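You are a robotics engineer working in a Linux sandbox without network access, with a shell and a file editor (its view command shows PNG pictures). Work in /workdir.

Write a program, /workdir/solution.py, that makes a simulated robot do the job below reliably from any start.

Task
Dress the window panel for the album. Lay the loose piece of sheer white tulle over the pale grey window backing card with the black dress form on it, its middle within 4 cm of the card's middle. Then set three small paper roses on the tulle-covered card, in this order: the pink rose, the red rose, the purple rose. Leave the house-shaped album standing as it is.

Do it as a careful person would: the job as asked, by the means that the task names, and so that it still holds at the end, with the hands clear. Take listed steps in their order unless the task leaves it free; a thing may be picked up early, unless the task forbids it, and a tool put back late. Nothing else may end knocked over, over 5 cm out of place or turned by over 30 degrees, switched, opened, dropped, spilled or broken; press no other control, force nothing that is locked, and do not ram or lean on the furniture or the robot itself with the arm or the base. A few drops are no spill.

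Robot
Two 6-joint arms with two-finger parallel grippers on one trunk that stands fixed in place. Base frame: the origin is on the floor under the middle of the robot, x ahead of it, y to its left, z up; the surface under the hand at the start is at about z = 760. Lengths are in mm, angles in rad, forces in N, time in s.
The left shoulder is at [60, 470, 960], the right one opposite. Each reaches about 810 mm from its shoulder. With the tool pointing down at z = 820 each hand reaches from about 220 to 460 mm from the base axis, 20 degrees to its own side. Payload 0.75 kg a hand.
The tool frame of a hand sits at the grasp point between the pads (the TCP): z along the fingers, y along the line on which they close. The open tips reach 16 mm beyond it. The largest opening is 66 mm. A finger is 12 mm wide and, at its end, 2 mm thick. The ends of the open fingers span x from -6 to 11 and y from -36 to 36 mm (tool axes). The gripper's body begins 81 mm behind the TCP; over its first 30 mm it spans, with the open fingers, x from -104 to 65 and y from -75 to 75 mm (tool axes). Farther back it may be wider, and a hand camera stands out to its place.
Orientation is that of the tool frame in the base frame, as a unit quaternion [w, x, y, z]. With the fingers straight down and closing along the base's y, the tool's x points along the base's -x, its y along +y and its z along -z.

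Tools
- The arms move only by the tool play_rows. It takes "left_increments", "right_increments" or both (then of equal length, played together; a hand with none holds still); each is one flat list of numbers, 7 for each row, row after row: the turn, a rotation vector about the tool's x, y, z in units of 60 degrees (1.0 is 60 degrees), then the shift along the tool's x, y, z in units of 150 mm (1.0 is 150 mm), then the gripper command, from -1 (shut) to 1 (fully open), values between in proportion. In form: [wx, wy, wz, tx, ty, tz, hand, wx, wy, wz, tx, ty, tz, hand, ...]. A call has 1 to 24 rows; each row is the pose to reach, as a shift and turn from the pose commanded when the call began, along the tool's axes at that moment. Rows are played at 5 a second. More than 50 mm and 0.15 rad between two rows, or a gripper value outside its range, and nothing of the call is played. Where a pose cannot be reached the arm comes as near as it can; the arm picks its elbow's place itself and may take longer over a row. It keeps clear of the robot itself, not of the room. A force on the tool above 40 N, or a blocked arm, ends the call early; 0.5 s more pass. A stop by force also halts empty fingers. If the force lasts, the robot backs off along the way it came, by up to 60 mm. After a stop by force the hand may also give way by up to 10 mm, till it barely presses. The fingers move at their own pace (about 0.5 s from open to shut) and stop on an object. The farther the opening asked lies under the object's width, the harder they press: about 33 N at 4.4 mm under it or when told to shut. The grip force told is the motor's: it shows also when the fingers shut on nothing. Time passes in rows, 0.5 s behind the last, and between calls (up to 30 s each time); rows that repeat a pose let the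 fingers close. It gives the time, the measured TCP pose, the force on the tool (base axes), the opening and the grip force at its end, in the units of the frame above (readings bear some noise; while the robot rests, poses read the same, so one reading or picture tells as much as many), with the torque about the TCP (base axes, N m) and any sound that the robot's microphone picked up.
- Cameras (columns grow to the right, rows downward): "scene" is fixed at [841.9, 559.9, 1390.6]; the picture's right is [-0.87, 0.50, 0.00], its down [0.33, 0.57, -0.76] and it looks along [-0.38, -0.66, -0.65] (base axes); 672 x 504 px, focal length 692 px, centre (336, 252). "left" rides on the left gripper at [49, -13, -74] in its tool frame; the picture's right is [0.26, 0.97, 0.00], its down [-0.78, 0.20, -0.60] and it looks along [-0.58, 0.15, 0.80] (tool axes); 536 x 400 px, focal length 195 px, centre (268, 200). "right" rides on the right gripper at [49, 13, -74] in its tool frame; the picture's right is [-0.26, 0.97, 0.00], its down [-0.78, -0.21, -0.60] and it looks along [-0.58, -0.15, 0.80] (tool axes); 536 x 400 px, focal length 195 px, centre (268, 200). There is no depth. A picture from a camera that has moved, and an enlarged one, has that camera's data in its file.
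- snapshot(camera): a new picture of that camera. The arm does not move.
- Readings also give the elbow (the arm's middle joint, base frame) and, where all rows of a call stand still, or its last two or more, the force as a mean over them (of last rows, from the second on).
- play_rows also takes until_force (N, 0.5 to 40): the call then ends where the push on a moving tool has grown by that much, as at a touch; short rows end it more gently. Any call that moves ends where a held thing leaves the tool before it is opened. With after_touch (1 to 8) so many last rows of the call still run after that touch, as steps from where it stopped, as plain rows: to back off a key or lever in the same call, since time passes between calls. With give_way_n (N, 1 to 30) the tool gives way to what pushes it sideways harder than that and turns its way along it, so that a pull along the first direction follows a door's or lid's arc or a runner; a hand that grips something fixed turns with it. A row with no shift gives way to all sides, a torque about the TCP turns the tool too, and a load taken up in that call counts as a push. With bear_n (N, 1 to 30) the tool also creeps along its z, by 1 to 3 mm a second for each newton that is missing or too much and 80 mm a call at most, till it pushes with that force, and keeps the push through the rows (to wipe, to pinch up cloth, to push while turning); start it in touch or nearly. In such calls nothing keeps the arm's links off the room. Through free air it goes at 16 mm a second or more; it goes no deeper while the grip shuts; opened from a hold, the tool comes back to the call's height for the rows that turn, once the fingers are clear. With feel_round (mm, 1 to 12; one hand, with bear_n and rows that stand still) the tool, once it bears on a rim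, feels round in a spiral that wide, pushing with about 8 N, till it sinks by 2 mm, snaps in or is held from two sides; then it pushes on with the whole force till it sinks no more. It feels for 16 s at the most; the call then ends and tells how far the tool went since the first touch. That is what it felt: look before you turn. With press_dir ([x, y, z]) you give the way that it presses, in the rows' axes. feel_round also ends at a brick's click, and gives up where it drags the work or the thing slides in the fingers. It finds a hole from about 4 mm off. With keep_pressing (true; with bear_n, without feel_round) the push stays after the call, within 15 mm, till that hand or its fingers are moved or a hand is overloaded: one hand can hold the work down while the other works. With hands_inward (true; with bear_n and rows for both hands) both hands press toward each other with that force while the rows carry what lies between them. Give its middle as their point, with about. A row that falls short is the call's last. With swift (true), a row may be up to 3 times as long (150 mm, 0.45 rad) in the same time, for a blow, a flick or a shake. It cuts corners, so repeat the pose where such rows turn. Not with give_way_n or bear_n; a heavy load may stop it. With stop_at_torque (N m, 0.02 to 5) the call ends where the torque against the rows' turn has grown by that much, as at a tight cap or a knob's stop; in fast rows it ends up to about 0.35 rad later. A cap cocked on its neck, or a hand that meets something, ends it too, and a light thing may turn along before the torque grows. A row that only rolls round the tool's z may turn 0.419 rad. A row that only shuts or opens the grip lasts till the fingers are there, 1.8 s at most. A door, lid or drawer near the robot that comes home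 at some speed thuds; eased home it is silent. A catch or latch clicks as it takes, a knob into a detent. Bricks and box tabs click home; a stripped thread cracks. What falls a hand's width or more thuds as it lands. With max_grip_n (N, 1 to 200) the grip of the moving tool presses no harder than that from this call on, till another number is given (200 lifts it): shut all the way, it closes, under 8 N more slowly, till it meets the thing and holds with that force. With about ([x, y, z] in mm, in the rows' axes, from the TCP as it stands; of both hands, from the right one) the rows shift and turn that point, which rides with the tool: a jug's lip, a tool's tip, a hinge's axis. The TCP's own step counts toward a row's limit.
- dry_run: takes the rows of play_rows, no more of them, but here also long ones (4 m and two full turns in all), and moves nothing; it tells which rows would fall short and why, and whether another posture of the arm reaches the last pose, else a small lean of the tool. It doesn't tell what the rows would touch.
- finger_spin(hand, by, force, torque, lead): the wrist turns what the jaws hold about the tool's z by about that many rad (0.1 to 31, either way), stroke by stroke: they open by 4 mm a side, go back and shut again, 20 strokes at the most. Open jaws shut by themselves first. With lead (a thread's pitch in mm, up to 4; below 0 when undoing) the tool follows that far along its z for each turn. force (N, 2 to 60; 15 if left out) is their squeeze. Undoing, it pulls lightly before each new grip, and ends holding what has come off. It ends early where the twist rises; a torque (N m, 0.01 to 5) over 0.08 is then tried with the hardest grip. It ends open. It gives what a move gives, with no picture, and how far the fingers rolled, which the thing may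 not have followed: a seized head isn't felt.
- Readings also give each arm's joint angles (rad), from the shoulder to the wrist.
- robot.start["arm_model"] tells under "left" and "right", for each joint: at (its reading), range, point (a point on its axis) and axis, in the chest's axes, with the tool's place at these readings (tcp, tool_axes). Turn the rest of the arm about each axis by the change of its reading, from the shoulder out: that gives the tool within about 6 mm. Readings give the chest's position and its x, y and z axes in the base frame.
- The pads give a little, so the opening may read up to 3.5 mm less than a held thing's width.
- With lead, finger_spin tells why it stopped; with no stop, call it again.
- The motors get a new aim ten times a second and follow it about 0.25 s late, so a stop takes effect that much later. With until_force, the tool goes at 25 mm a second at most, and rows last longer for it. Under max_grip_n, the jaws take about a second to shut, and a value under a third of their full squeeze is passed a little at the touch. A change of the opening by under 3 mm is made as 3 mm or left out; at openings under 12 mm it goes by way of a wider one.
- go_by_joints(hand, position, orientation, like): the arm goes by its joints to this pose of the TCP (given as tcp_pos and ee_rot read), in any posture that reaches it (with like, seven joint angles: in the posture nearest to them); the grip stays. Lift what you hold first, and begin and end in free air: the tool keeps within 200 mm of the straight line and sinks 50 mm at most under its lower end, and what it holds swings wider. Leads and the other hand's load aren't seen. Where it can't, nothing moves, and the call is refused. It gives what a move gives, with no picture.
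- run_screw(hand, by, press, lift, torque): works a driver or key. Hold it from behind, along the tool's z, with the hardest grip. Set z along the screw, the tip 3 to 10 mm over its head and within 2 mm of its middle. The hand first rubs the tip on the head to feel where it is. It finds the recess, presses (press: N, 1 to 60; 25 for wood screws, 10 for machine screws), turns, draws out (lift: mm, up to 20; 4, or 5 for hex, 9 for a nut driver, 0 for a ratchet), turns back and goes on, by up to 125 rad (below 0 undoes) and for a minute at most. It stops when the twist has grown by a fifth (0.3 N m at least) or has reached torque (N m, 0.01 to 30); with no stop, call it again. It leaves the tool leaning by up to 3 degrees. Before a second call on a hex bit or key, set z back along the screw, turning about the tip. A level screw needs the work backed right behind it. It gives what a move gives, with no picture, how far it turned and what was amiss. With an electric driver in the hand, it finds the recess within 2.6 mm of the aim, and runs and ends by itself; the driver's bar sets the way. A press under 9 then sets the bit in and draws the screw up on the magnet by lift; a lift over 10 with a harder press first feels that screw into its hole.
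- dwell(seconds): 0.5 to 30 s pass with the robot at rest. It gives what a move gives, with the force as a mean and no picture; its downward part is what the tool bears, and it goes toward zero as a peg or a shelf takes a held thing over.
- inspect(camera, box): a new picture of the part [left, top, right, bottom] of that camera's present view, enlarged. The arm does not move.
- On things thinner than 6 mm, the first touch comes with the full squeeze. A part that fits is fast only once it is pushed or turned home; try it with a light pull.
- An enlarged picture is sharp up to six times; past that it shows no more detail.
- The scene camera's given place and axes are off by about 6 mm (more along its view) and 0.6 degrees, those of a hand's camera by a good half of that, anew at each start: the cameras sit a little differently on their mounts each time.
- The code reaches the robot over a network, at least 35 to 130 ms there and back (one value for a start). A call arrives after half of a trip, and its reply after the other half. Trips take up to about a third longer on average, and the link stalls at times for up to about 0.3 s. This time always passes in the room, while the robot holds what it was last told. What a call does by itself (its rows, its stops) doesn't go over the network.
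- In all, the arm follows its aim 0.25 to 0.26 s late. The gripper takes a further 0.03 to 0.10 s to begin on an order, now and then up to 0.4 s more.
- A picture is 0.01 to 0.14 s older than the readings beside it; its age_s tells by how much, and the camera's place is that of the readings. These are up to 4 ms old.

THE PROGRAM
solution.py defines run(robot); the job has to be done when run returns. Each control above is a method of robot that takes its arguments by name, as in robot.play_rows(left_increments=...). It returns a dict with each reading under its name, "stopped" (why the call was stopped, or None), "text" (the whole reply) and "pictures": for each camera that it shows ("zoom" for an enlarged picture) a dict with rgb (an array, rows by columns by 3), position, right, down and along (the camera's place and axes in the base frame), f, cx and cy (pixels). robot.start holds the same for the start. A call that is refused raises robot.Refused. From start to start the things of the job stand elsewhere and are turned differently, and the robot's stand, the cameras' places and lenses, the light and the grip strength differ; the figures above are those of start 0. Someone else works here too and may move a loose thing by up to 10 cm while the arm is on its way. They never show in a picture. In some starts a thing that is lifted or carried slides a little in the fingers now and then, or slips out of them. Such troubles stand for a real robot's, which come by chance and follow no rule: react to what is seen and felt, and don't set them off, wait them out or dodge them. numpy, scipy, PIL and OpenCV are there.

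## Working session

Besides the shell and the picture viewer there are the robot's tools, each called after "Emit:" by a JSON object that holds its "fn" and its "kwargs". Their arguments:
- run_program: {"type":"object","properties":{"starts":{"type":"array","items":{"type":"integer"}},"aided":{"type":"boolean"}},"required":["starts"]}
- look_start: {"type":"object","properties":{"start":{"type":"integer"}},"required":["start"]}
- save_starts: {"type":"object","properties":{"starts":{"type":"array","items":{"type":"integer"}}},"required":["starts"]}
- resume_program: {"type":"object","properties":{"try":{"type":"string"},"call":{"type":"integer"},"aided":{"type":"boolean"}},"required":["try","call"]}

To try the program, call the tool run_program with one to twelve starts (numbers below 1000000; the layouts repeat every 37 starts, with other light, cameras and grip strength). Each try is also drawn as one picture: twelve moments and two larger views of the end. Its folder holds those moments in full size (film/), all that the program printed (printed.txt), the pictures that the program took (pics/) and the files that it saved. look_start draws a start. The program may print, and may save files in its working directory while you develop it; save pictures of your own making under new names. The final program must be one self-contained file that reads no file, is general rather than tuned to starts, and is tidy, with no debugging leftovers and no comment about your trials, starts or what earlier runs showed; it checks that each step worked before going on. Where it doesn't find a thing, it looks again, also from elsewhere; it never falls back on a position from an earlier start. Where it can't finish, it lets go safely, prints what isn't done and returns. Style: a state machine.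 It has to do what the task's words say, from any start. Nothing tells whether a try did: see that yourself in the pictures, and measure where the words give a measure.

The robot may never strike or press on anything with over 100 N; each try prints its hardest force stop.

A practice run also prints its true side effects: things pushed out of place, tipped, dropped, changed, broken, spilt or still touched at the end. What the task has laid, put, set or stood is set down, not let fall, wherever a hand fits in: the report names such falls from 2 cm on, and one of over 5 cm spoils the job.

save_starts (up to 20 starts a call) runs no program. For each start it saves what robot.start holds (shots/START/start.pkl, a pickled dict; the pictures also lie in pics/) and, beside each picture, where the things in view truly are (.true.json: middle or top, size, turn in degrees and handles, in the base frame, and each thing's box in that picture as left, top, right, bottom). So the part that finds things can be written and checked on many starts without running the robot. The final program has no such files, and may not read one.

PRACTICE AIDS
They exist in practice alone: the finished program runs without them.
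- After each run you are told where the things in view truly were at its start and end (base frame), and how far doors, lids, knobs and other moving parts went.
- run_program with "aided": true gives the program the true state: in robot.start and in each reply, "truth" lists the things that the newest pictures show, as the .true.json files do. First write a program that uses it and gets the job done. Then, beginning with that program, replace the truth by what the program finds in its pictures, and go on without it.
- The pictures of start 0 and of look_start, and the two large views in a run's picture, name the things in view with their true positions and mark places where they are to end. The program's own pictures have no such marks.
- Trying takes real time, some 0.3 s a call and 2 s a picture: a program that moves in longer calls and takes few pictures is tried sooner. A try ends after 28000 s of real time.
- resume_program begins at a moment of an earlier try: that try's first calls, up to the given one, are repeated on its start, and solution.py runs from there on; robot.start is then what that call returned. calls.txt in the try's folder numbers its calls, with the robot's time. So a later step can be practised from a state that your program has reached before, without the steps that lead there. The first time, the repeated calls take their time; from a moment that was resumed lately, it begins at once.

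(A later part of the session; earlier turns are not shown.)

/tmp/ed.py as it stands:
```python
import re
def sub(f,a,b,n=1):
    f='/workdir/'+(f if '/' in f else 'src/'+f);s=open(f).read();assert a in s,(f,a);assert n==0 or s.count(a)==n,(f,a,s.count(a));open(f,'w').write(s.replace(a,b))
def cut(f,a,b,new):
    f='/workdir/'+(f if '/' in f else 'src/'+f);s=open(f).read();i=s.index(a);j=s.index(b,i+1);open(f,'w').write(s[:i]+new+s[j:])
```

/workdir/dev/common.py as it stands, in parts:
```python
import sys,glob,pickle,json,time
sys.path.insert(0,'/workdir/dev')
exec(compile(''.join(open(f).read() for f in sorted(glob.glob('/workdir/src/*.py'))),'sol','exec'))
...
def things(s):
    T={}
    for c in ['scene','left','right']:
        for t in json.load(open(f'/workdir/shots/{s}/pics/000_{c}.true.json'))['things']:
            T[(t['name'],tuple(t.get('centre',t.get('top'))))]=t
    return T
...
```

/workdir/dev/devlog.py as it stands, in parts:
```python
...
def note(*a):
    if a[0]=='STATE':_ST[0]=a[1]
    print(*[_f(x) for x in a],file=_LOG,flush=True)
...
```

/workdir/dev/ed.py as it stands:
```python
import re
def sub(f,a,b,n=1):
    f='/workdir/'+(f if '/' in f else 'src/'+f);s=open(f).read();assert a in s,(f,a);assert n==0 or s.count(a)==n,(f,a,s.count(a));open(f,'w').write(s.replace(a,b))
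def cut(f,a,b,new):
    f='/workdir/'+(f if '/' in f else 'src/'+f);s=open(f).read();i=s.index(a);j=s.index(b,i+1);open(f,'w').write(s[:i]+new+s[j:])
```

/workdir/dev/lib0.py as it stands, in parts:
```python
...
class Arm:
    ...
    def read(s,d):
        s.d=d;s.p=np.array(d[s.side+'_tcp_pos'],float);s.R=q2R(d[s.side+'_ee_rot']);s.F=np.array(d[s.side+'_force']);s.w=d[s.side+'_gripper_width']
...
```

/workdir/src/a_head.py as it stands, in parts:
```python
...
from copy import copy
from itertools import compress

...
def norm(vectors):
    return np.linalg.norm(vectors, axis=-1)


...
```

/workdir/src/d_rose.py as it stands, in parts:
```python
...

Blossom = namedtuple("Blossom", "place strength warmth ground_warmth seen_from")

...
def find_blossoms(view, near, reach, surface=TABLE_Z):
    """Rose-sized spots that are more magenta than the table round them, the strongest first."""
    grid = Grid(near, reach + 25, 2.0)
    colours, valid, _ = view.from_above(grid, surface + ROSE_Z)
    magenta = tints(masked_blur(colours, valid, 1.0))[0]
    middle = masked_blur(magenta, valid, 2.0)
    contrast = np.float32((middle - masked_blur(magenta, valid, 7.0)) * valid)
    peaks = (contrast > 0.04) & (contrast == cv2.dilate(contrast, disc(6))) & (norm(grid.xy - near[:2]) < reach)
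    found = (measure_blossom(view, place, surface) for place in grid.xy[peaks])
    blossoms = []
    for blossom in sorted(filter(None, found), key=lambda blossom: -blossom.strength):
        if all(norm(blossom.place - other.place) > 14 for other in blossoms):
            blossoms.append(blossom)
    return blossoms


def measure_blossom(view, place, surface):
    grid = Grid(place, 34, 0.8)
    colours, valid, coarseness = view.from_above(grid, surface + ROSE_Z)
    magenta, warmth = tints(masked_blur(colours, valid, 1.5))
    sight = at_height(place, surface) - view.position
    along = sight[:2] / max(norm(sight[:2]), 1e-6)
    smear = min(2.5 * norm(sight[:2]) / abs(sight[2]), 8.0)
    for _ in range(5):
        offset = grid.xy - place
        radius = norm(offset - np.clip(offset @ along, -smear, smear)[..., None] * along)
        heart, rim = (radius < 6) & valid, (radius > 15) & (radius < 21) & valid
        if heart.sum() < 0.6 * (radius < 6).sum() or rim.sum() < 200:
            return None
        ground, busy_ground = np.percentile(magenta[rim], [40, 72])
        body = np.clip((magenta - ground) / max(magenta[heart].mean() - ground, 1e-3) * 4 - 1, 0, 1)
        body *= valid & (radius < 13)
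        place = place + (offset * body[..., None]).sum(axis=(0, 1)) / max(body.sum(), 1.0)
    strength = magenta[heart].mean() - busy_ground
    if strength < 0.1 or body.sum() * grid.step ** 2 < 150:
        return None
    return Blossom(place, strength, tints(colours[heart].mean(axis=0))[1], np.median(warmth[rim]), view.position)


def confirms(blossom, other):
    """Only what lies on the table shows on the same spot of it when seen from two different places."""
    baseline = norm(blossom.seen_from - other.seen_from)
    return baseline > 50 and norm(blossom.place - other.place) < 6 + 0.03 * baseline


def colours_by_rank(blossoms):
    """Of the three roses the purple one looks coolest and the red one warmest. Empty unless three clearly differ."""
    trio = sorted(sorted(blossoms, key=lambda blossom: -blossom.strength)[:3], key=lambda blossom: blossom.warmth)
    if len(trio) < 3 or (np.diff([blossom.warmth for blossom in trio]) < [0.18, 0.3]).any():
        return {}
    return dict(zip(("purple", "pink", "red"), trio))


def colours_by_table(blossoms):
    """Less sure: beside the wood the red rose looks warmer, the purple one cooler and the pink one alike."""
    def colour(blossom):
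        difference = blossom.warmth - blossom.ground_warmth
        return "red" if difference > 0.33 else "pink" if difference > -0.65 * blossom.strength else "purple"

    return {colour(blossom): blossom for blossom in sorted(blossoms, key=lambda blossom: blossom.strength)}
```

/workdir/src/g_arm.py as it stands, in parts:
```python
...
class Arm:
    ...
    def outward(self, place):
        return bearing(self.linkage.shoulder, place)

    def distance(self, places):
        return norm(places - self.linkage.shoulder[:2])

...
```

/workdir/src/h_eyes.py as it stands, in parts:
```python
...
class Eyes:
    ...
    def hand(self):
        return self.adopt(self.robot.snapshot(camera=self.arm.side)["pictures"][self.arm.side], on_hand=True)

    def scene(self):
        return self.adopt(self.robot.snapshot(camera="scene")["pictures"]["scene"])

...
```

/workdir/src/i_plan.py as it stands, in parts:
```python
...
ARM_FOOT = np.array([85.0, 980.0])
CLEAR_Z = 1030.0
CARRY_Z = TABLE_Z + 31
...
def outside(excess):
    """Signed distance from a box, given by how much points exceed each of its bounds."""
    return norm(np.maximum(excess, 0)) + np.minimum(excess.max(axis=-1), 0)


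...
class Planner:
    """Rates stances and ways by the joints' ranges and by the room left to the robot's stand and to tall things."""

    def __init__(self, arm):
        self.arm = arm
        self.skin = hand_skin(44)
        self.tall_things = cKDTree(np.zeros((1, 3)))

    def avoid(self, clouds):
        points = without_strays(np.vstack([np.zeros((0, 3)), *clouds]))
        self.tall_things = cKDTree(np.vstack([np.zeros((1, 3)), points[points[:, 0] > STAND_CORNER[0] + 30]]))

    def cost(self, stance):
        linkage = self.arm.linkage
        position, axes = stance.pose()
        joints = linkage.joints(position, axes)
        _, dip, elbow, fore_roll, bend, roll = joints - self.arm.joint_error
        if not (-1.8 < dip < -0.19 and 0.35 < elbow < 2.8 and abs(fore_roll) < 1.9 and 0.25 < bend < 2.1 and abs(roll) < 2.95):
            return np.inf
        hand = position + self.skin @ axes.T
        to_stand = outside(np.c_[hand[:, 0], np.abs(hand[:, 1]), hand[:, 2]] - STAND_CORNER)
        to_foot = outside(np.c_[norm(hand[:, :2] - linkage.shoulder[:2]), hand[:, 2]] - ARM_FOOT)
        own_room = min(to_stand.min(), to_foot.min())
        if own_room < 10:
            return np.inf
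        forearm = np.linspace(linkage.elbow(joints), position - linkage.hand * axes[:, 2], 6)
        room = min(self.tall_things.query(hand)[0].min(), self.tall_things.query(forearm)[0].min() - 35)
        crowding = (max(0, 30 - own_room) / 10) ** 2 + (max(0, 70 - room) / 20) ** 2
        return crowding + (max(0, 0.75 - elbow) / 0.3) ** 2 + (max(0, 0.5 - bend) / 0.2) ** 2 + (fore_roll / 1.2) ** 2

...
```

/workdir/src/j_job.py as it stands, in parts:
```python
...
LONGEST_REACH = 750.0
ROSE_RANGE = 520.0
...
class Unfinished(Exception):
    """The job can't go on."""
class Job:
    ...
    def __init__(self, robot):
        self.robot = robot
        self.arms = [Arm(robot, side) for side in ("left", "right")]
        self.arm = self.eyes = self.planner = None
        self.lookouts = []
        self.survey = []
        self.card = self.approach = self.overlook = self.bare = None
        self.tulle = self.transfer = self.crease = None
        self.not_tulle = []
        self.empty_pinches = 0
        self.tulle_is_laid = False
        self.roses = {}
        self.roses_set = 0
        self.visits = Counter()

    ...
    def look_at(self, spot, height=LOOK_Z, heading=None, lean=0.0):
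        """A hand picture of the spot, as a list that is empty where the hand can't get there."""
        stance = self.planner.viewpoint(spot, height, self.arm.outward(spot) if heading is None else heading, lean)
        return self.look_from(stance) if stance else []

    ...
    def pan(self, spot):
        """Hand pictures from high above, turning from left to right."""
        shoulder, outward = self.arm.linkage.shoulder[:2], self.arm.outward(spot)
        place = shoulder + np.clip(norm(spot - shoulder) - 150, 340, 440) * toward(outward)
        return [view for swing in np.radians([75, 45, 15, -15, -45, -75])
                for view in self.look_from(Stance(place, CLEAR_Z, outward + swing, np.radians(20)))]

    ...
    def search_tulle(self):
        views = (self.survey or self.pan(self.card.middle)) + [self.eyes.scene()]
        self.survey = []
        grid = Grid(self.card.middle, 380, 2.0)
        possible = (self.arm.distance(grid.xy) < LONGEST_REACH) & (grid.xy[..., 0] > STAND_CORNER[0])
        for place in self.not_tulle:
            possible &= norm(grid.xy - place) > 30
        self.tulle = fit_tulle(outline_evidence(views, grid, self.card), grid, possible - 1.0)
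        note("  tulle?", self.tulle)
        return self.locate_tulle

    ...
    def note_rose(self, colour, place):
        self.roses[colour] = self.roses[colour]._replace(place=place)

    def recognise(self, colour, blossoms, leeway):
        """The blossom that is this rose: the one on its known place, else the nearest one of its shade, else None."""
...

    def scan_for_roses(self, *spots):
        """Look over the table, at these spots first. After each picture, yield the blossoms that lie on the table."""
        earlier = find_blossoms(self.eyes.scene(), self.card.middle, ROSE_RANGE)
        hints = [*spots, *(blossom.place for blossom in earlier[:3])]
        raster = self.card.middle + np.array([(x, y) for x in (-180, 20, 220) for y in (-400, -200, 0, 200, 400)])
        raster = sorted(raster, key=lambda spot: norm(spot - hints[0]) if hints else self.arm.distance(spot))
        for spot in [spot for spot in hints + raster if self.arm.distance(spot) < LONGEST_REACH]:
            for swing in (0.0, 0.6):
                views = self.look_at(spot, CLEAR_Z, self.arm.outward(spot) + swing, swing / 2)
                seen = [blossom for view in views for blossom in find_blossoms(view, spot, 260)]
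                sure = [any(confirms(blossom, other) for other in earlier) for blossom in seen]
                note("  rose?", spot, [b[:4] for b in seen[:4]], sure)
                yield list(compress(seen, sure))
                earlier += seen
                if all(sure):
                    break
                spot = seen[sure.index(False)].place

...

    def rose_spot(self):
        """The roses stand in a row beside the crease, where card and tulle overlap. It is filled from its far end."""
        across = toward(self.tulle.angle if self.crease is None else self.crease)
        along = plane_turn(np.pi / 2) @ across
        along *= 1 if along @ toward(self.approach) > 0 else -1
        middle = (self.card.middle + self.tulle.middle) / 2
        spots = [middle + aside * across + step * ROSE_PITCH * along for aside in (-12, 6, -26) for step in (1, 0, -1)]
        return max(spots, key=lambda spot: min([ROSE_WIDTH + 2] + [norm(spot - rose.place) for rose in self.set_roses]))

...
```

```bash
cd /workdir/dev; cat > /tmp/e.py <<'E'
import sys;sys.path.insert(0,'/workdir/dev')
from ed import *
cut('d_rose.py','''    found = (measure_blossom''','''def measure_blossom''','''    return distinct(filter(None, (measure_blossom(view, place, surface) for place in grid.xy[peaks])))


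def distinct(sightings):
    """The clearest sighting of each blossom, the strongest first."""
    blossoms = []
    for blossom in sorted(sightings, key=lambda blossom: -blossom.strength):
        if all(norm(blossom.place - other.place) > 14 for other in blossoms):
            blossoms.append(blossom)
    return blossoms


''')
cut('d_rose.py','def colours_by_rank','def colours_by_table','''def colours_by_rank(blossoms):
    """Of the three roses the purple one looks coolest and the red one warmest. Empty unless three clearly differ."""
    for trio in combinations(blossoms[:4], 3):
        trio = sorted(trio, key=lambda blossom: blossom.warmth)
        if (np.diff([blossom.warmth for blossom in trio]) > [0.18, 0.28]).all():
            return dict(zip(("purple", "pink", "red"), trio))
    return {}


''')
sub('d_rose.py','Blossom = namedtuple','CLEAR_BLOSSOM = 0.2\n\nBlossom = namedtuple')
sub('a_head.py','from itertools import compress','from itertools import combinations')
cut('j_job.py','    def scan_for_roses','    def rose_spot','''    def scan_for_roses(self, glimpses):
        """Look at the glimpsed blossoms, then all over the table. After each picture, yield those that lie on it."""
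        raster = self.card.middle + np.array([(x, y) for x in (-180, 20, 220) for y in (-400, -200, 0, 200, 400)])
        spots = [glimpse.place for glimpse in glimpses]
        spots += sorted(raster, key=lambda spot: norm(spot - spots[0]) if spots else self.arm.distance(spot))
        settled = []
        for spot in spots:
            if self.arm.distance(spot) > LONGEST_REACH or any(norm(spot - place) < 14 for place in settled):
                continue
            for swing in (0.0, 0.6):
                views = self.look_at(spot, CLEAR_Z, self.arm.outward(spot) + swing, swing / 2)
                seen = [blossom for view in views for blossom in find_blossoms(view, spot, 220)]
                sure, unsure = [], []
                for blossom in seen:
                    (sure if any(confirms(blossom, glimpse) for glimpse in glimpses) else unsure).append(blossom)
                note("  rose?", spot, [b[:4] for b in sure[:4]], [b[:2] for b in unsure[:2]])
                yield sure
                glimpses = glimpses + seen
                settled += [blossom.place for blossom in sure if norm(blossom.place - spot) < 100]
                if not unsure or unsure[0].strength < CLEAR_BLOSSOM:
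                    break
                spot = unsure[0].place

    def sort_roses(self):
        views = self.panorama + [self.eyes.scene()]
        glimpses = distinct(blossom for view in views for blossom in find_blossoms(view, self.card.middle, ROSE_RANGE))
        found = []
        for blossoms in self.scan_for_roses(glimpses[:6]):
            found = distinct(found + blossoms)
            self.roses = colours_by_rank([blossom for blossom in found if blossom.strength > CLEAR_BLOSSOM])
            if self.roses:
                return self.pick_rose
        self.roses = colours_by_rank(found) or colours_by_table(found)
        return self.pick_rose

    def find_rose(self):
        glimpses = find_blossoms(self.eyes.scene(), self.card.middle, ROSE_RANGE)
        for blossoms in self.scan_for_roses([self.rose] + glimpses[:4]):
            seen = self.recognise(self.colour, blossoms, 12)
            if seen:
                self.note_rose(self.colour, seen.place)
                return self.pick_rose
        raise Unfinished("the %s rose is lost" % self.colour)

''')
s=open('/workdir/src/j_job.py').read()
s=s.replace('''        views = (self.survey or self.pan(self.card.middle)) + [self.eyes.scene()]
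        self.survey = []
''','''        if self.tulle is not None:
            self.survey = self.pan(self.card.middle)
        views = self.survey + [self.eyes.scene()]
''').replace('self.survey','self.panorama')
open('/workdir/src/j_job.py','w').write(s)
sub('i_plan.py','CLEAR_Z = 1030.0','UNSEEN_AIR = np.array([690.0, 1100.0])\nCLEAR_Z = 1030.0')
sub('i_plan.py','''        to_foot = outside(np.c_[norm(hand[:, :2] - linkage.shoulder[:2]), hand[:, 2]] - ARM_FOOT)
        own_room = min(to_stand.min(), to_foot.min())
''','''        out_and_up = np.c_[self.arm.distance(hand[:, :2]), hand[:, 2]]
        own_room = min(to_stand.min(), outside(out_and_up - ARM_FOOT).min())
''')
sub('i_plan.py','''        room = min(self.tall_things.query(hand)[0].min(), self.tall_things.query(forearm)[0].min() - 35)
''','''        room = min(self.tall_things.query(hand)[0].min(), self.tall_things.query(forearm)[0].min() - 35,
                   outside(UNSEEN_AIR - out_and_up).min())
''')
sub('i_plan.py','''    """Rates stances and ways by the joints' ranges and by the room left to the robot's stand and to tall things."""''','''    """Rates stances and ways by the joints' ranges and by the room left to the robot's stand and to tall things.

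    The cameras don't cover the air high over the far part of the table, so that counts as taken.
    """''')
E
python /tmp/e.py; sh build.sh; grep -n "self.tulle is\|self.tulle = " ../src/j_job.py
```

```text
35:        self.tulle = self.transfer = self.crease = None
174:        if self.tulle is not None:
181:        self.tulle = fit_tulle(outline_evidence(views, grid, self.card), grid, possible - 1.0)
199:        self.tulle = seen
234:                self.tulle = seen if seen.score > TULLE_MATCH - 0.2 else self.tulle
251:        self.tulle = self.tulle._replace(middle=hand.place + plane_turn(hand.heading - take.heading) @ (self.tulle.middle - take.place))
```

Emit:
{"fn": "run_program", "kwargs": {"starts": [57,61,18,49,63,51], "aided": true}}

```text
start 57: the program ran to its end; ended at 251 s after 167 calls; force stops 0; side effects: none; picture: runs/018_start57/film.png
truly, at the start (base frame, mm): tulle piece middle [304.0, 67.0, 763.0], its own corners [[258.0, 121.0, 760.0], [266.0, 14.0, 760.0], [348.0, 14.0, 760.0], [340.0, 121.0, 760.0]], 100% lying open; window backing top [467.0, 72.0, 763.0], turned -92.0 degrees; paper rose middle [416.0, 406.0, 764.0], turned -125.0 degrees; paper rose middle [587.0, 381.0, 764.0], turned -101.0 degrees; paper rose middle [255.0, 252.0, 764.0], turned -178.0 degrees; mini album middle [624.0, -146.0, 866.0], turned 48.0 degrees; window backing middle [467.0, 72.0, 762.0], turned -90.0 degrees; craft mat top [527.0, -18.0, 761.0], turned -90.0 degrees; large tulle bow knot middle [613.0, -201.0, 954.0], turned to -0.2 degrees (shut 0.0, open 188.0); large tulle bow middle [617.0, -210.0, 956.0], its own corners [[661.0, -173.0, 946.0], [610.0, -221.0, 978.0], [601.0, -234.0, 923.0], [577.0, -246.0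, 932.0]], 31% lying open; dotted album page middle [623.0, -146.0, 850.0], turned to 2.8 degrees (shut 0.0, open 255.0); flowered album page middle [634.0, -159.0, 850.0], turned to 9.6 degrees (shut 0.0, open 255.0); striped album page middle [635.0, -165.0, 847.0], turned to 8.5 degrees (shut 0.0, open 255.0); small tulle bow middle [685.0, -150.0, 969.0], its own corners [[673.0, -173.0, 995.0], [687.0, -157.0, 999.0], [705.0, -141.0, 994.0], [665.0, -179.0, 987.0]], 23% lying open; small tulle bow knot middle [682.0, -147.0, 954.0], turned to -0.0 degrees (shut 0.0, open 188.0); album cover middle [658.0, -187.0, 860.0], turned to 24.8 degrees (shut 0.0, open 255.0)
truly, at the end (base frame, mm): tulle piece middle [464.0, 74.0, 768.0], its own corners [[429.0, 135.0, 764.0], [422.0, 27.0, 763.0], [497.0, 17.0, 774.0], [507.0, 116.0, 775.0]], 95% lying open; window backing top [467.0, 72.0, 763.0], turned -92.0 degrees; paper rose middle [447.0, 40.0, 768.0], turned -139.0 degrees; paper rose middle [449.0, 68.0, 768.0], turned -139.0 degrees; paper rose middle [450.0, 97.0, 768.0], turned -93.0 degrees; mini album middle [624.0, -146.0, 866.0], turned 48.0 degrees; large tulle bow middle [617.0, -210.0, 956.0], its own corners [[661.0, -173.0, 946.0], [610.0, -221.0, 978.0], [601.0, -234.0, 923.0], [577.0, -246.0, 932.0]], 31% lying open; large tulle bow knot middle [613.0, -201.0, 954.0], turned to -0.2 degrees (shut 0.0, open 188.0); window frame middle [554.0, 655.0, 761.0], turned -93.0 degrees; card tag middle [602.0, -195.0, 825.0], turned 38.0 degrees
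truly, parts that move: large tulle bow knot turns from 0 (shut) to 188 (open) degrees: -0.2 at the start, -0.2 to -0.2 on the way, -0.2 at the end; dotted album page turns from 0 (shut) to 255 (open) degrees: 2.8 at the start, 2.7 to 2.8 on the way, 2.7 at the end; flowered album page turns from 0 (shut) to 255 (open) degrees: 9.6 at the start, 9.6 to 9.6 on the way, 9.6 at the end; striped album page turns from 0 (shut) to 255 (open) degrees: 8.5 at the start, 8.4 to 8.5 on the way, 8.4 at the end; small tulle bow knot turns from 0 (shut) to 188 (open) degrees: -0 at the start, -0 to -0 on the way, -0 at the end; album cover turns from 0 (shut) to 255 (open) degrees: 24.8 at the start, 24.8 to 24.9 on the way, 24.9 at the end; desk lamp head turns from 0 (shut) to 50 (open) degrees: 0 at the start, 0 to 0 on the way, 0 at the end; punch lever turns from 0 (shut) to 32 (open) degrees: -0 at the start, -0 to -0 on the way, -0 at the end

start 61: the program ran to its end; ended at 457 s after 315 calls; force stops 0; side effects: none; picture: runs/018_start61/film.png
truly, at the start (base frame, mm): tulle piece middle [304.0, 17.0, 763.0], its own corners [[258.0, 71.0, 760.0], [266.0, -36.0, 760.0], [348.0, -36.0, 760.0], [340.0, 71.0, 760.0]], 100% lying open; window backing top [467.0, 22.0, 763.0], turned -92.0 degrees; paper rose middle [480.0, 340.0, 764.0], turned -146.0 degrees; paper rose middle [611.0, 241.0, 764.0], turned 25.0 degrees; paper rose middle [254.0, 206.0, 764.0], turned 22.0 degrees; mini album middle [531.0, -235.0, 866.0], turned -62.0 degrees; large tulle bow middle [474.0, -206.0, 956.0], its own corners [[493.0, -260.0, 946.0], [466.0, -195.0, 978.0], [457.0, -182.0, 924.0], [454.0, -156.0, 932.0]], 33% lying open; large tulle bow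 knot middle [484.0, -206.0, 954.0], turned to -0.1 degrees (shut 0.0, open 188.0); small tulle bow middle [507.0, -290.0, 969.0], its own corners [[490.0, -271.0, 995.0], [500.0, -289.0, 999.0], [508.0, -312.0, 994.0], [486.0, -262.0, 987.0]], 23% lying open; small tulle bow knot middle [511.0, -289.0, 954.0], turned to -0.0 degrees (shut 0.0, open 188.0); album cover middle [482.0, -252.0, 860.0], turned to 24.8 degrees (shut 0.0, open 255.0); striped album page middle [510.0, -238.0, 847.0], turned to 8.5 degrees (shut 0.0, open 255.0); flowered album page middle [516.0, -239.0, 850.0], turned to 9.6 degrees (shut 0.0, open 255.0); dotted album page middle [533.0, -233.0, 850.0], turned to 2.7 degrees (shut 0.0, open 255.0); window backing middle [467.0, 22.0, 762.0], turned -90.0 degrees; craft mat top [527.0, -68.0, 761.0], turned -90.0 degrees
truly, at the end (base frame, mm): tulle piece middle [446.0, 22.0, 767.0], its own corners [[410.0, 83.0, 762.0], [402.0, -25.0, 762.0], [482.0, -36.0, 765.0], [487.0, 67.0, 779.0]], 100% lying open; window backing top [467.0, 21.0, 763.0], turned -92.0 degrees; paper rose middle [480.0, -92.0, 765.0], turned -95.0 degrees; paper rose middle [431.0, 16.0, 768.0], turned -12.0 degrees; paper rose middle [254.0, 206.0, 764.0], turned 22.0 degrees; mini album middle [532.0, -235.0, 866.0], turned -62.0 degrees; small tulle bow middle [507.0, -290.0, 969.0], its own corners [[490.0, -272.0, 995.0], [500.0, -290.0, 998.0], [508.0, -313.0, 994.0], [486.0, -262.0, 987.0]], 23% lying open; small tulle bow knot middle [511.0, -289.0, 954.0], turned to -0.0 degrees (shut 0.0, open 188.0); large tulle bow middle [474.0, -206.0, 956.0], its own corners [[493.0, -261.0, 946.0], [466.0, -196.0, 978.0], [457.0, -183.0, 923.0], [454.0, -156.0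, 932.0]], 32% lying open; large tulle bow knot middle [483.0, -206.0, 954.0], turned to -0.1 degrees (shut 0.0, open 188.0); album cover middle [481.0, -252.0, 860.0], turned to 25.1 degrees (shut 0.0, open 255.0); album twine middle [569.0, -333.0, 861.0]; striped album page middle [510.0, -238.0, 847.0], turned to 7.9 degrees (shut 0.0, open 255.0); flowered album page middle [516.0, -239.0, 850.0], turned to 9.5 degrees (shut 0.0, open 255.0); striped photo flap middle [547.0, -274.0, 826.0], turned to 0.0 degrees (shut 0.0, open 165.0); dotted album page middle [533.0, -234.0, 850.0], turned to 2.4 degrees (shut 0.0, open 255.0)
truly, parts that move: large tulle bow knot turns from 0 (shut) to 188 (open) degrees: -0.1 at the start, -0.1 to -0.1 on the way, -0.1 at the end; small tulle bow knot turns from 0 (shut) to 188 (open) degrees: -0 at the start, -0 to -0 on the way, -0 at the end; album cover turns from 0 (shut) to 255 (open) degrees: 24.8 at the start, 24.8 to 25.1 on the way, 25.1 at the end; striped album page turns from 0 (shut) to 255 (open) degrees: 8.5 at the start, 7.9 to 8.5 on the way, 7.9 at the end; flowered album page turns from 0 (shut) to 255 (open) degrees: 9.6 at the start, 9.5 to 9.6 on the way, 9.5 at the end; dotted album page turns from 0 (shut) to 255 (open) degrees: 2.7 at the start, 2.4 to 2.7 on the way, 2.4 at the end; desk lamp head turns from 0 (shut) to 50 (open) degrees: 0 at the start, 0 to 0 on the way, 0 at the end; striped photo flap turns from 0 (shut) to 165 (open) degrees: 0 at the start, 0 to 0 on the way, 0 at the end
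Not done: set the pink rose, set the red rose, set the purple rose (the step 'pick rose' keeps failing).

start 18: the program ran to its end; ended at 247 s after 163 calls; force stops 0; side effects: none; picture: runs/018_start18/film.png
truly, at the start (base frame, mm): tulle piece middle [304.0, 17.0, 763.0], its own corners [[258.0, 71.0, 760.0], [266.0, -36.0, 760.0], [348.0, -36.0, 760.0], [340.0, 71.0, 760.0]], 100% lying open; window backing top [467.0, 22.0, 763.0], turned -92.0 degrees; paper rose middle [472.0, 281.0, 764.0], turned -98.0 degrees; paper rose middle [548.0, 220.0, 764.0], turned 121.0 degrees; paper rose middle [475.0, 362.0, 764.0], turned -149.0 degrees; mini album middle [621.0, -271.0, 866.0], turned -173.0 degrees; small tulle bow middle [578.0, -228.0, 969.0], its own corners [[602.0, -219.0, 995.0], [581.0, -222.0, 999.0], [557.0, -221.0, 994.0], [612.0, -219.0, 987.0]], 23% lying open; small tulle bow knot middle [578.0, -232.0, 954.0], turned to -0.1 degrees (shut 0.0, open 188.0); album twine middle [516.0, -270.0, 861.0]; craft mat top [527.0, -68.0, 761.0], turned -90.0 degrees; album cover middle [623.0, -218.0, 860.0], turned to 24.8 degrees (shut 0.0, open 255.0); striped photo flap middle [579.0, -271.0, 826.0], turned to 0.0 degrees (shut 0.0, open 165.0); window backing middle [467.0, 22.0, 762.0], turned -90.0 degrees; flowered album page middle [622.0, -255.0, 850.0], turned to 9.6 degrees (shut 0.0, open 255.0); striped album page middle [626.0, -250.0, 847.0], turned to 8.4 degrees (shut 0.0, open 255.0); dotted album page middle [622.0, -273.0, 850.0], turned to 2.8 degrees (shut 0.0, open 255.0)
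truly, at the end (base frame, mm): tulle piece middle [455.0, 29.0, 768.0], its own corners [[424.0, 92.0, 763.0], [407.0, -14.0, 762.0], [483.0, -31.0, 765.0], [501.0, 68.0, 767.0]], 100% lying open; window backing top [467.0, 22.0, 763.0], turned -92.0 degrees; paper rose middle [472.0, 281.0, 764.0], turned -98.0 degrees; paper rose middle [548.0, 220.0, 764.0], turned 121.0 degrees; paper rose middle [475.0, 362.0, 764.0], turned -149.0 degrees; mini album middle [621.0, -271.0, 866.0], turned -173.0 degrees; album twine middle [516.0, -270.0, 861.0]; small tulle bow middle [578.0, -228.0, 969.0], its own corners [[602.0, -219.0, 995.0], [581.0, -222.0, 999.0], [557.0, -221.0, 994.0], [612.0, -219.0, 987.0]], 23% lying open; small tulle bow knot middle [578.0, -232.0, 954.0], turned to -0.1 degrees (shut 0.0, open 188.0); dotted album page middle [622.0, -273.0, 850.0], turned to 2.7 degrees (shut 0.0, open 255.0); flowered album page middle [622.0, -255.0, 850.0], turned to 9.6 degrees (shut 0.0, open 255.0); large tulle bow knot middle [665.0, -237.0, 954.0], turned to -0.2 degrees (shut 0.0, open 188.0); striped album page middle [626.0, -250.0, 847.0], turned to 8.4 degrees (shut 0.0, open 255.0); album cover middle [623.0, -218.0, 860.0], turned to 24.8 degrees (shut 0.0, open 255.0); large tulle bow middle [669.0, -228.0, 956.0], its own corners [[611.0, -226.0, 946.0], [681.0, -225.0, 978.0], [697.0, -220.0, 923.0], [722.0, -227.0, 932.0]], 34% lying open
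truly, parts that move: small tulle bow knot turns from 0 (shut) to 188 (open) degrees: -0.1 at the start, -0.1 to -0.1 on the way, -0.1 at the end; album cover turns from 0 (shut) to 255 (open) degrees: 24.8 at the start, 24.8 to 24.8 on the way, 24.8 at the end; striped photo flap turns from 0 (shut) to 165 (open) degrees: 0 at the start, 0 to 0 on the way, 0 at the end; flowered album page turns from 0 (shut) to 255 (open) degrees: 9.6 at the start, 9.6 to 9.6 on the way, 9.6 at the end; striped album page turns from 0 (shut) to 255 (open) degrees: 8.4 at the start, 8.4 to 8.4 on the way, 8.4 at the end; dotted album page turns from 0 (shut) to 255 (open) degrees: 2.8 at the start, 2.7 to 2.8 on the way, 2.7 at the end; large tulle bow knot turns from 0 (shut) to 188 (open) degrees: -0.2 at the start, -0.2 to -0.2 on the way, -0.2 at the end; desk lamp head turns from 0 (shut) to 50 (open) degrees: 0 at the start, 0 to 0 on the way, 0 at the end
Not done: lay the tulle, set the pink rose, set the red rose, set the purple rose (the step 'locate tulle' keeps failing).

start 49: the program ran to its end; ended at 224 s after 151 calls; force stops 0; side effects: none; picture: runs/018_start49/film.png
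truly, at the start (base frame, mm): tulle piece middle [304.0, 67.0, 763.0], its own corners [[258.0, 121.0, 760.0], [266.0, 14.0, 760.0], [348.0, 14.0, 760.0], [340.0, 121.0, 760.0]], 100% lying open; window backing top [467.0, 72.0, 763.0], turned -92.0 degrees; paper rose middle [357.0, 374.0, 764.0], turned 153.0 degrees; paper rose middle [523.0, 289.0, 764.0], turned 91.0 degrees; paper rose middle [405.0, 282.0, 764.0], turned 34.0 degrees; mini album middle [624.0, -32.0, 866.0], turned 22.0 degrees; large tulle bow middle [589.0, -86.0, 956.0], its own corners [[645.0, -72.0, 946.0], [578.0, -92.0, 978.0], [564.0, -101.0, 923.0], [537.0, -101.0, 932.0]], 34% lying open; large tulle bow knot middle [590.0, -76.0, 954.0], turned to -0.1 degrees (shut 0.0, open 188.0); window backing middle [467.0, 72.0, 762.0], turned -90.0 degrees; craft mat top [527.0, -18.0, 761.0], turned -90.0 degrees; dotted album page middle [622.0, -30.0, 850.0], turned to 2.7 degrees (shut 0.0, open 255.0); striped album page middle [624.0, -53.0, 847.0], turned to 8.5 degrees (shut 0.0, open 255.0); flowered album page middle [626.0, -47.0, 850.0], turned to 9.6 degrees (shut 0.0, open 255.0); album cover middle [636.0, -83.0, 860.0], turned to 24.8 degrees (shut 0.0, open 255.0); small tulle bow middle [676.0, -62.0, 969.0], its own corners [[656.0, -77.0, 995.0], [675.0, -68.0, 999.0], [699.0, -62.0, 994.0], [646.0, -79.0, 987.0]], 23% lying open; small tulle bow knot middle [675.0, -57.0, 954.0], turned to -0.0 degrees (shut 0.0, open 188.0)
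truly, at the end (base frame, mm): tulle piece middle [473.0, 72.0, 766.0], its own corners [[435.0, 132.0, 765.0], [430.0, 24.0, 763.0], [509.0, 14.0, 763.0], [513.0, 119.0, 775.0]], 100% lying open; window backing top [467.0, 72.0, 763.0], turned -92.0 degrees; paper rose middle [456.0, 42.0, 767.0], turned 80.0 degrees; paper rose middle [456.0, 74.0, 768.0], turned 91.0 degrees; paper rose middle [459.0, 101.0, 768.0], turned 55.0 degrees; mini album middle [624.0, -32.0, 866.0], turned 22.0 degrees
truly, parts that move: large tulle bow knot turns from 0 (shut) to 188 (open) degrees: -0.1 at the start, -0.1 to -0.1 on the way, -0.1 at the end; dotted album page turns from 0 (shut) to 255 (open) degrees: 2.7 at the start, 2.7 to 2.7 on the way, 2.7 at the end; striped album page turns from 0 (shut) to 255 (open) degrees: 8.5 at the start, 8.4 to 8.5 on the way, 8.4 at the end; flowered album page turns from 0 (shut) to 255 (open) degrees: 9.6 at the start, 9.6 to 9.6 on the way, 9.6 at the end; album cover turns from 0 (shut) to 255 (open) degrees: 24.8 at the start, 24.8 to 24.9 on the way, 24.9 at the end; small tulle bow knot turns from 0 (shut) to 188 (open) degrees: -0 at the start, -0 to -0 on the way, -0 at the end; desk lamp head turns from 0 (shut) to 50 (open) degrees: 0 at the start, 0 to 0 on the way, 0 at the end

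start 63: the program ran to its end; ended at 238 s after 151 calls; force stops 0; side effects: none; picture: runs/018_start63/film.png
truly, at the start (base frame, mm): tulle piece middle [304.0, 67.0, 763.0], its own corners [[258.0, 121.0, 760.0], [266.0, 14.0, 760.0], [348.0, 14.0, 760.0], [340.0, 121.0, 760.0]], 100% lying open; window backing top [467.0, 72.0, 763.0], turned -92.0 degrees; paper rose middle [387.0, 299.0, 764.0], turned 62.0 degrees; paper rose middle [633.0, 340.0, 764.0], turned -118.0 degrees; paper rose middle [460.0, 407.0, 764.0], turned 140.0 degrees; mini album middle [542.0, -119.0, 866.0], turned 168.0 degrees; small tulle bow middle [516.0, -65.0, 969.0], its own corners [[541.0, -63.0, 995.0], [521.0, -60.0, 999.0], [498.0, -51.0, 994.0], [551.0, -67.0, 987.0]], 23% lying open; small tulle bow knot middle [514.0, -69.0, 954.0], turned to -0.1 degrees (shut 0.0, open 188.0); album twine middle [443.0, -84.0, 861.0]; striped photo flap middle [503.0, -105.0, 826.0], turned to 0.0 degrees (shut 0.0, open 165.0); large tulle bow knot middle [595.0, -101.0, 954.0], turned to -0.3 degrees (shut 0.0, open 188.0); dotted album page middle [542.0, -121.0, 850.0], turned to 2.8 degrees (shut 0.0, open 255.0); flowered album page middle [549.0, -104.0, 850.0], turned to 9.6 degrees (shut 0.0, open 255.0); album cover middle [561.0, -70.0, 860.0], turned to 24.8 degrees (shut 0.0, open 255.0); striped album page middle [554.0, -100.0, 847.0], turned to 8.5 degrees (shut 0.0, open 255.0); large tulle bow middle [602.0, -94.0, 956.0], its own corners [[547.0, -73.0, 946.0], [614.0, -95.0, 978.0], [631.0, -96.0, 923.0], [652.0, -111.0, 932.0]], 32% lying open
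truly, at the end (base frame, mm): tulle piece middle [479.0, 73.0, 768.0], its own corners [[445.0, 134.0, 764.0], [436.0, 26.0, 763.0], [515.0, 19.0, 775.0], [523.0, 113.0, 773.0]], 99% lying open; window backing top [467.0, 72.0, 763.0], turned -92.0 degrees; paper rose middle [464.0, 36.0, 768.0], turned -34.0 degrees; paper rose middle [459.0, 68.0, 768.0], turned -139.0 degrees; paper rose middle [457.0, 96.0, 768.0], turned 176.0 degrees; mini album middle [542.0, -119.0, 866.0], turned 168.0 degrees
truly, parts that move: small tulle bow knot turns from 0 (shut) to 188 (open) degrees: -0.1 at the start, -0.1 to -0.1 on the way, -0.1 at the end; striped photo flap turns from 0 (shut) to 165 (open) degrees: 0 at the start, 0 to 0 on the way, 0 at the end; large tulle bow knot turns from 0 (shut) to 188 (open) degrees: -0.3 at the start, -0.3 to -0.3 on the way, -0.3 at the end; dotted album page turns from 0 (shut) to 255 (open) degrees: 2.8 at the start, 2.7 to 2.8 on the way, 2.7 at the end; flowered album page turns from 0 (shut) to 255 (open) degrees: 9.6 at the start, 9.6 to 9.6 on the way, 9.6 at the end; album cover turns from 0 (shut) to 255 (open) degrees: 24.8 at the start, 24.8 to 24.8 on the way, 24.8 at the end; striped album page turns from 0 (shut) to 255 (open) degrees: 8.5 at the start, 8.4 to 8.5 on the way, 8.4 at the end; desk lamp head turns from 0 (shut) to 50 (open) degrees: 0 at the start, 0 to 0 on the way, 0 at the end

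start 51: the program ran to its end; ended at 238 s after 150 calls; force stops 0; side effects: none; picture: runs/018_start51/film.png
truly, at the start (base frame, mm): tulle piece middle [298.0, -203.0, 763.0], its own corners [[303.0, -132.0, 760.0], [234.0, -214.0, 760.0], [291.0, -272.0, 760.0], [361.0, -190.0, 760.0]], 100% lying open; window backing top [416.0, -315.0, 763.0], turned -137.0 degrees; paper rose middle [552.0, -78.0, 764.0], turned 5.0 degrees; paper rose middle [740.0, -252.0, 764.0], turned 18.0 degrees; paper rose middle [600.0, -120.0, 764.0], turned 126.0 degrees; mini album middle [298.0, -552.0, 866.0], turned 59.0 degrees; small tulle bow middle [358.0, -545.0, 969.0], its own corners [[351.0, -569.0, 995.0], [362.0, -551.0, 999.0], [377.0, -532.0, 994.0], [344.0, -577.0, 987.0]], 22% lying open; large tulle bow knot middle [297.0, -608.0, 954.0], turned to -0.2 degrees (shut 0.0, open 188.0); large tulle bow middle [302.0, -616.0, 956.0], its own corners [[340.0, -572.0, 946.0], [297.0, -628.0, 978.0], [291.0, -643.0, 923.0], [269.0, -658.0, 932.0]], 32% lying open; album twine middle [364.0, -470.0, 861.0]; dotted album page middle [297.0, -551.0, 850.0], turned to 2.7 degrees (shut 0.0, open 255.0); flowered album page middle [310.0, -563.0, 850.0], turned to 9.6 degrees (shut 0.0, open 255.0); album cover middle [338.0, -586.0, 860.0], turned to 24.8 degrees (shut 0.0, open 255.0); striped album page middle [312.0, -569.0, 847.0], turned to 8.5 degrees (shut 0.0, open 255.0); craft mat top [395.0, -421.0, 761.0], turned -135.0 degrees; window backing middle [416.0, -315.0, 762.0], turned -135.0 degrees
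truly, at the end (base frame, mm): tulle piece middle [415.0, -313.0, 767.0], its own corners [[442.0, -248.0, 764.0], [352.0, -309.0, 763.0], [388.0, -373.0, 776.0], [475.0, -323.0, 765.0]], 95% lying open; window backing top [416.0, -315.0, 763.0], turned -137.0 degrees; paper rose middle [427.0, -286.0, 768.0], turned -60.0 degrees; paper rose middle [400.0, -300.0, 768.0], turned -2.0 degrees; paper rose middle [385.0, -327.0, 769.0], turned 55.0 degrees; mini album middle [298.0, -552.0, 866.0], turned 59.0 degrees; small tulle bow middle [358.0, -545.0, 969.0], its own corners [[351.0, -569.0, 995.0], [362.0, -551.0, 999.0], [377.0, -533.0, 994.0], [344.0, -577.0, 987.0]], 22% lying open; small tulle bow knot middle [355.0, -542.0, 954.0], turned to -0.1 degrees (shut 0.0, open 188.0); large tulle bow knot middle [297.0, -608.0, 954.0], turned to -0.2 degrees (shut 0.0, open 188.0); album twine middle [364.0, -470.0, 861.0]; large tulle bow middle [302.0, -616.0, 956.0], its own corners [[340.0, -572.0, 946.0], [297.0, -628.0, 978.0], [291.0, -643.0, 923.0], [270.0, -658.0, 932.0]], 32% lying open; dotted album page middle [297.0, -551.0, 850.0], turned to 2.7 degrees (shut 0.0, open 255.0); album cover middle [338.0, -586.0, 860.0], turned to 24.8 degrees (shut 0.0, open 255.0); flowered album page middle [310.0, -563.0, 850.0], turned to 9.6 degrees (shut 0.0, open 255.0); striped album page middle [312.0, -569.0, 847.0], turned to 8.4 degrees (shut 0.0, open 255.0); craft mat top [395.0, -421.0, 761.0], turned -135.0 degrees
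truly, parts that move: large tulle bow knot turns from 0 (shut) to 188 (open) degrees: -0.2 at the start, -0.2 to -0.2 on the way, -0.2 at the end; dotted album page turns from 0 (shut) to 255 (open) degrees: 2.7 at the start, 2.7 to 2.7 on the way, 2.7 at the end; flowered album page turns from 0 (shut) to 255 (open) degrees: 9.6 at the start, 9.6 to 9.6 on the way, 9.6 at the end; album cover turns from 0 (shut) to 255 (open) degrees: 24.8 at the start, 24.8 to 24.8 on the way, 24.8 at the end; striped album page turns from 0 (shut) to 255 (open) degrees: 8.5 at the start, 8.4 to 8.5 on the way, 8.4 at the end; small tulle bow knot turns from 0 (shut) to 188 (open) degrees: -0.1 at the start, -0.1 to -0.1 on the way, -0.1 at the end; desk lamp head turns from 0 (shut) to 50 (open) degrees: 0 at the start, 0 to 0 on the way, 0 at the end
```

```bash
cd /workdir; python dev/brief.py '018*'; grep -v "  mv" runs/018_start61/log.txt | cut -c1-230 | sed -n 8,110p
```

```text
018_start18  LA CAL t1/-45 (319 F) t1/-45 ST LT (s0.7 d164) PT (1.5 z761.54) LAY LT (s0.37 d0) ST LT (s0.27 d18) ST LT (s0.37 d354) ST LT (s0.31 d113) ST LT (s0.35 d405) ST LT (s0.32 d284) ST LT (s0.34 d355) ST LT | maxerr [5, 4, 4] Not done: lay the tulle, set the pink rose, set the red rose, set the purple rose (the step 'locate tulle' keeps failing). 

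018_start49  LA CAL t10/-24 (442 T) t27/-23 ST LT (s0.78 d164) PT (1.6 z760.52) LAY LT (s1.54 d4) SORT ? ? PICK g19.4 SET r769.04 CHK PICK g19.2 SET r768.22 CHK PICK g18.8 SET r770.06 CHK CT (s1.93 d7) | maxerr [5, 4, 6]  

018_start51  LA CAL t252/-26 (436 T) t289/-24 ST LT (s0.7 d164) PT (5.6 z760.03) LAY LT (s1.53 d13) SORT ? ? PICK g19.2 SET r768.58 CHK PICK g18.8 SET r771.01 CHK PICK g18.8 SET r770.19 CHK CT (s1.39 d10) | maxerr [4, 4, 5]  

018_start57  LA CAL t1/-64 (454 T) t1/-64 ST LT (s0.58 d164) PT (3.5 z760.1) LAY LT (s1.75 d15) SORT ? ? ? ? ? ? ? ? ? PICK PICK g19.0 SET r768.83 CHK PICK g18.9 SET r769.15 CHK PICK g19.0 SET r769.8 CHK CT (s1.67 d6) | maxerr [3, 4, 5]  

018_start61  LA CAL t6/-47 (444 T) t6/-47 ST LT (s0.7 d164) PT (2.4 z760.63) LAY LT (s1.53 d19) SORT ? ? ? ? ? ? ? ? ? PICK g19.2 SET r769.72 CHK PICK PICK g18.9 SET r768.7 CHK FIND ? PICK g17.1 SET r769.53 CHK PICK g18.9 SET r769.04 CHK PICK g19.2 SET r768.82 CHK PICK g19.6 SET r768.61 CHK PICK g18.9 SET r768.11 CHK PICK g0.0 PICK g15.7 HALT[stopped in row 4 (left hand): the held thing left the tool; the commanded pose is now the ] PICK | maxerr [4, 6, 10] Not done: set the pink rose, set the red rose, set the purple rose (the step 'pick rose' keeps failing). 

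018_start63  LA CAL t20/-63 (452 T) t23/-34 ST LT (s0.67 d163) PT (1.7 z760.28) LAY LT (s0.79 d8) SORT ? ? PICK g19.5 SET r769.22 CHK PICK g19.1 SET r768.59 CHK PICK g19.5 SET r769.4 CHK CT (s1.28 d8) | maxerr [5, 5, 6]  

cal 444 8 8 True [0.2, -0.1, 0.3, -0.7, -1.2, -0.2] [1.6, -0.4, -6.1]
  tall 6 approach -47.75
  card [[[470.0, 22.0], -0.02, 0.94], [[470.0, 22.0], -0.02, 0.94]]
STATE search_tulle
    TRUE tulle [304, 17, 763] top 766 open 10 rot 4; rose [480, 340, 764]/0; rose [611, 241, 764]/0; card [467, 22]
  tulle? [[306.0, 18.0], 0.09, 0.7]
STATE locate_tulle
    TRUE tulle [304, 17, 763] top 766 open 10 rot 4; rose [480, 340, 764]/0; rose [611, 241, 764]/0; rose [254, 206, 764]/0; card [467, 22]
  tulle [[306.0, 18.0], 0.09, 0.7] expected [306.0, 18.0] off card 164.05
STATE pinch_tulle
  pair 0.39 [-85.0, 23.0, -91.0, 23.0]
  pair 10.18 [95.0, 19.0, 9.0, 23.0]
  pair 5.47 [95.0, 19.0, 39.0, 15.0]
  pair 0.4 [275.0, 23.0, 269.0, 19.0]
  still [[306.0, 16.0], 0.09, 0.61]
  pinch 2.4 760.63
STATE lay_tulle
STATE locate_tulle
    TRUE tulle [458, 22, 773] top 786 open 0.95 rot -6; rose [480, 340, 764]/0; rose [611, 241, 764]/0; rose [254, 206, 764]/0; card [467, 22]
    TRUE tulle [458, 22, 773] top 786 open 0.95 rot -6; rose [480, 340, 764]/0; rose [611, 241, 764]/0; card [467, 22]
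  card [[[470.0, 22.0], 0.01, 0.91], [[470.0, 22.0], -0.02, 0.9]]
  tulle [[452.3, 14.1], -0.26, 1.53] expected [470.3, 21.6] off card 19.39
STATE sort_roses
    TRUE tulle [458, 22, 773] top 786 open 0.95 rot -6; rose [480, 340, 764]/0; rose [611, 241, 764]/0
  rose? [613.3, 240.9] [[[611.5, 240.8], 0.57, 0.92, 0.22]] []
  rose? [482.0, 339.7] [[[611.9, 240.3], 0.52, 0.9, 0.26], [[481.3, 339.6], 0.3, 0.34, 0.36]] []
  rose? [690.0, 222.0] [[[611.3, 240.8], 0.63, 0.93, 0.19]] []
    TRUE tulle [458, 22, 773] top 786 open 0.95 rot -6; rose [480, 340, 764]/0; rose [611, 241, 764]/0; card [467, 22]
  rose? [490.0, 222.0] [[[612.5, 240.8], 0.52, 0.92, 0.18], [[482.2, 340.0], 0.31, 0.35, 0.35]] []
    TRUE tulle [458, 22, 773] top 786 open 0.95 rot -6; rose [480, 340, 764]/0; rose [611, 241, 764]/0
  rose? [690.0, 422.0] [[[610.9, 240.1], 0.56, 0.9, 0.27]] [[[831.2, 527.4], 0.17], [[794.5, 527.5], 0.17]]
  rose? [490.0, 422.0] [[[480.7, 339.4], 0.32, 0.34, 0.37]] []
    TRUE tulle [458, 22, 773] top 786 open 0.95 rot -6; rose [480, 340, 764]/0; rose [611, 241, 764]/0; card [467, 22]
  rose? [490.0, 22.0] [] []
    TRUE tulle [458, 22, 773] top 786 open 0.95 rot -6; rose [480, 340, 764]/0; rose [611, 241, 764]/0; rose [254, 206, 764]/0
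  rose? [290.0, 222.0] [] [[[256.2, 205.9], 0.5]]
    TRUE tulle [458, 22, 773] top 786 open 0.95 rot -6; rose [480, 340, 764]/0; rose [611, 241, 764]/0; rose [254, 206, 764]/0; card [467, 22]
  rose? [256.2, 205.9] [[[256.1, 205.9], 0.51, -0.08, 0.48]] []
STATE pick_rose
  pair 0.34 [315.0, 19.0, -47.7, 23.0]
    TRUE tulle [458, 22, 773] top 786 open 0.95 rot -6; rose [480, 340, 764]/0; rose [611, 241, 764]/0; card [467, 22]
  rose 70 [480.7, 339.4] [[481.4, 339.9], 0.33, 0.33, 0.39]
  rose 22 [481.4, 339.9] [[481.9, 339.4], 0.34, 0.36, 0.41]
  grip 19.2 759.5
STATE set_rose
    TRUE tulle [458, 21, 772] top 784 open 0.98 rot -6; rose [449, -14, 774]/4; rose [611, 241, 764]/0; card [467, 22]
  release 18.9 769.72 
STATE check_roses
    TRUE tulle [461, 24, 771] top 784 open 0.98 rot -4; rose [450, -13, 769]/12; rose [611, 241, 764]/0; card [467, 22]
  card [[[502.0, -20.0], -2.91, 0.69], [[440.0, 11.0], 0.36, 0.72]]
  check [451.6, -14.4] [[451.4, -13.6], 0.27, 0.26, -0.05]
STATE pick_rose
  pair 0.03 [330.0, 27.0, -47.7, 27.0]
  rose 70 [611.3, 240.8] [[611.2, 240.4], 0.63, 0.93, 0.25]
    TRUE tulle [461, 24, 771] top 784 open 0.98 rot -4; rose [450, -13, 769]/12; rose [640, 284, 764]/0; card [467, 22]
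  rose 22 [611.2, 240.4] [[640.6, 283.7], 0.66, 0.93, 0.21]
STATE pick_rose
  pair 0.04 [345.0, 27.0, -47.7, 27.0]
  rose 70 [640.6, 283.7] [[640.6, 283.6], 0.68, 0.94, 0.16]
  rose 22 [640.6, 283.6] [[640.5, 283.5], 0.69, 0.94, 0.25]
  grip 18.9 759.41
STATE set_rose
    TRUE tulle [461, 24, 770] top 783 open 10 rot -3; rose [450, -13, 769]/12; rose [447, 18, 773]/1; card [467, 22]
  release 18.9 768.7 
STATE check_roses
    TRUE tulle [461, 24, 769] top 779 open 0.99 rot -3; rose [450, -13, 768]/9; rose [447, 18, 768]/5; card [467, 22]
  card [[[539.0, -130.0], -0.99, 0.81], [[330.0, -135.0], 0.26, 0.68]]
  check [451.4, -13.6] None
STATE find_rose
  rose? [451.4, -13.6] [[[450.3, 16.3], 0.72, 1.06, -0.05], [[453.5, -14.5], 0.19, 0.2, -0.05]] []
STATE pick_rose
  pair 1.06 [315.0, 31.0, -47.7, 35.0]
  rose 70 [453.5, -14.5] [[453.6, -14.3], 0.26, 0.22, -0.05]
  rose 22 [453.6, -14.3] [[455.4, -15.3], 0.37, 0.3, -0.05]
  grip 17.1 763.6
STATE set_rose
    TRUE tulle [446, 22, 767] top 779 open 10 rot -4; rose [471, -75, 774]/4; rose [431, 16, 768]/3; card [467, 21]
  release 17.1 769.53 
STATE check_roses
    TRUE tulle [446, 22, 767] top 779 open 10 rot -4; rose [472, -75, 765]/0; rose [431, 16, 768]/3; card [467, 21]
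  card [[[538.0, -131.0], -0.99, 0.83], [[496.0, -24.0], 3.13, 0.83]]
  check [483.5, -86.2] [[471.5, -72.9], 0.32, 0.26, 0.14]
STATE pick_rose
  pair 1.02 [300.0, 35.0, -47.7, 35.0]
  rose 70 [471.5, -72.9] [[473.5, -75.3], 0.32, 0.24, 0.06]
  rose 22 [473.5, -75.3] [[474.2, -75.9], 0.36, 0.27, 0.13]
  grip 18.9 761.35
STATE set_rose
    TRUE tulle [446, 22, 767] top 779 open 10 rot -4; rose [486, -85, 773]/1; rose [431, 16, 768]/3; card [467, 21]
  release 18.9 769.04 
STATE check_roses
    TRUE tulle [446, 22, 767] top 779 open 10 rot -4; rose [486, -84, 765]/0; rose [431, 16, 768]/3; card [467, 21]
  card [[[538.0, -130.0], -0.99, 0.81], [[496.0, -24.0], 3.13, 0.83]]
  check [491.6, -88.6] [[485.5, -82.8], 0.26, 0.23, 0.13]
STATE pick_rose
  pair 1.04 [300.0, 39.0, -47.7, 39.0]
  rose 70 [485.5, -82.8] [[487.9, -85.3], 0.31, 0.24, 0.13]
  rose 22 [487.9, -85.3] [[488.8, -85.4], 0.33, 0.27, 0.07]
  grip 19.2 761.62
STATE set_rose
    TRUE tulle [446, 22, 767] top 779 open 10 rot -4; rose [478, -83, 772]/1; rose [431, 16, 768]/3; card [467, 21]
  release 19.2 768.82 
STATE check_roses
```

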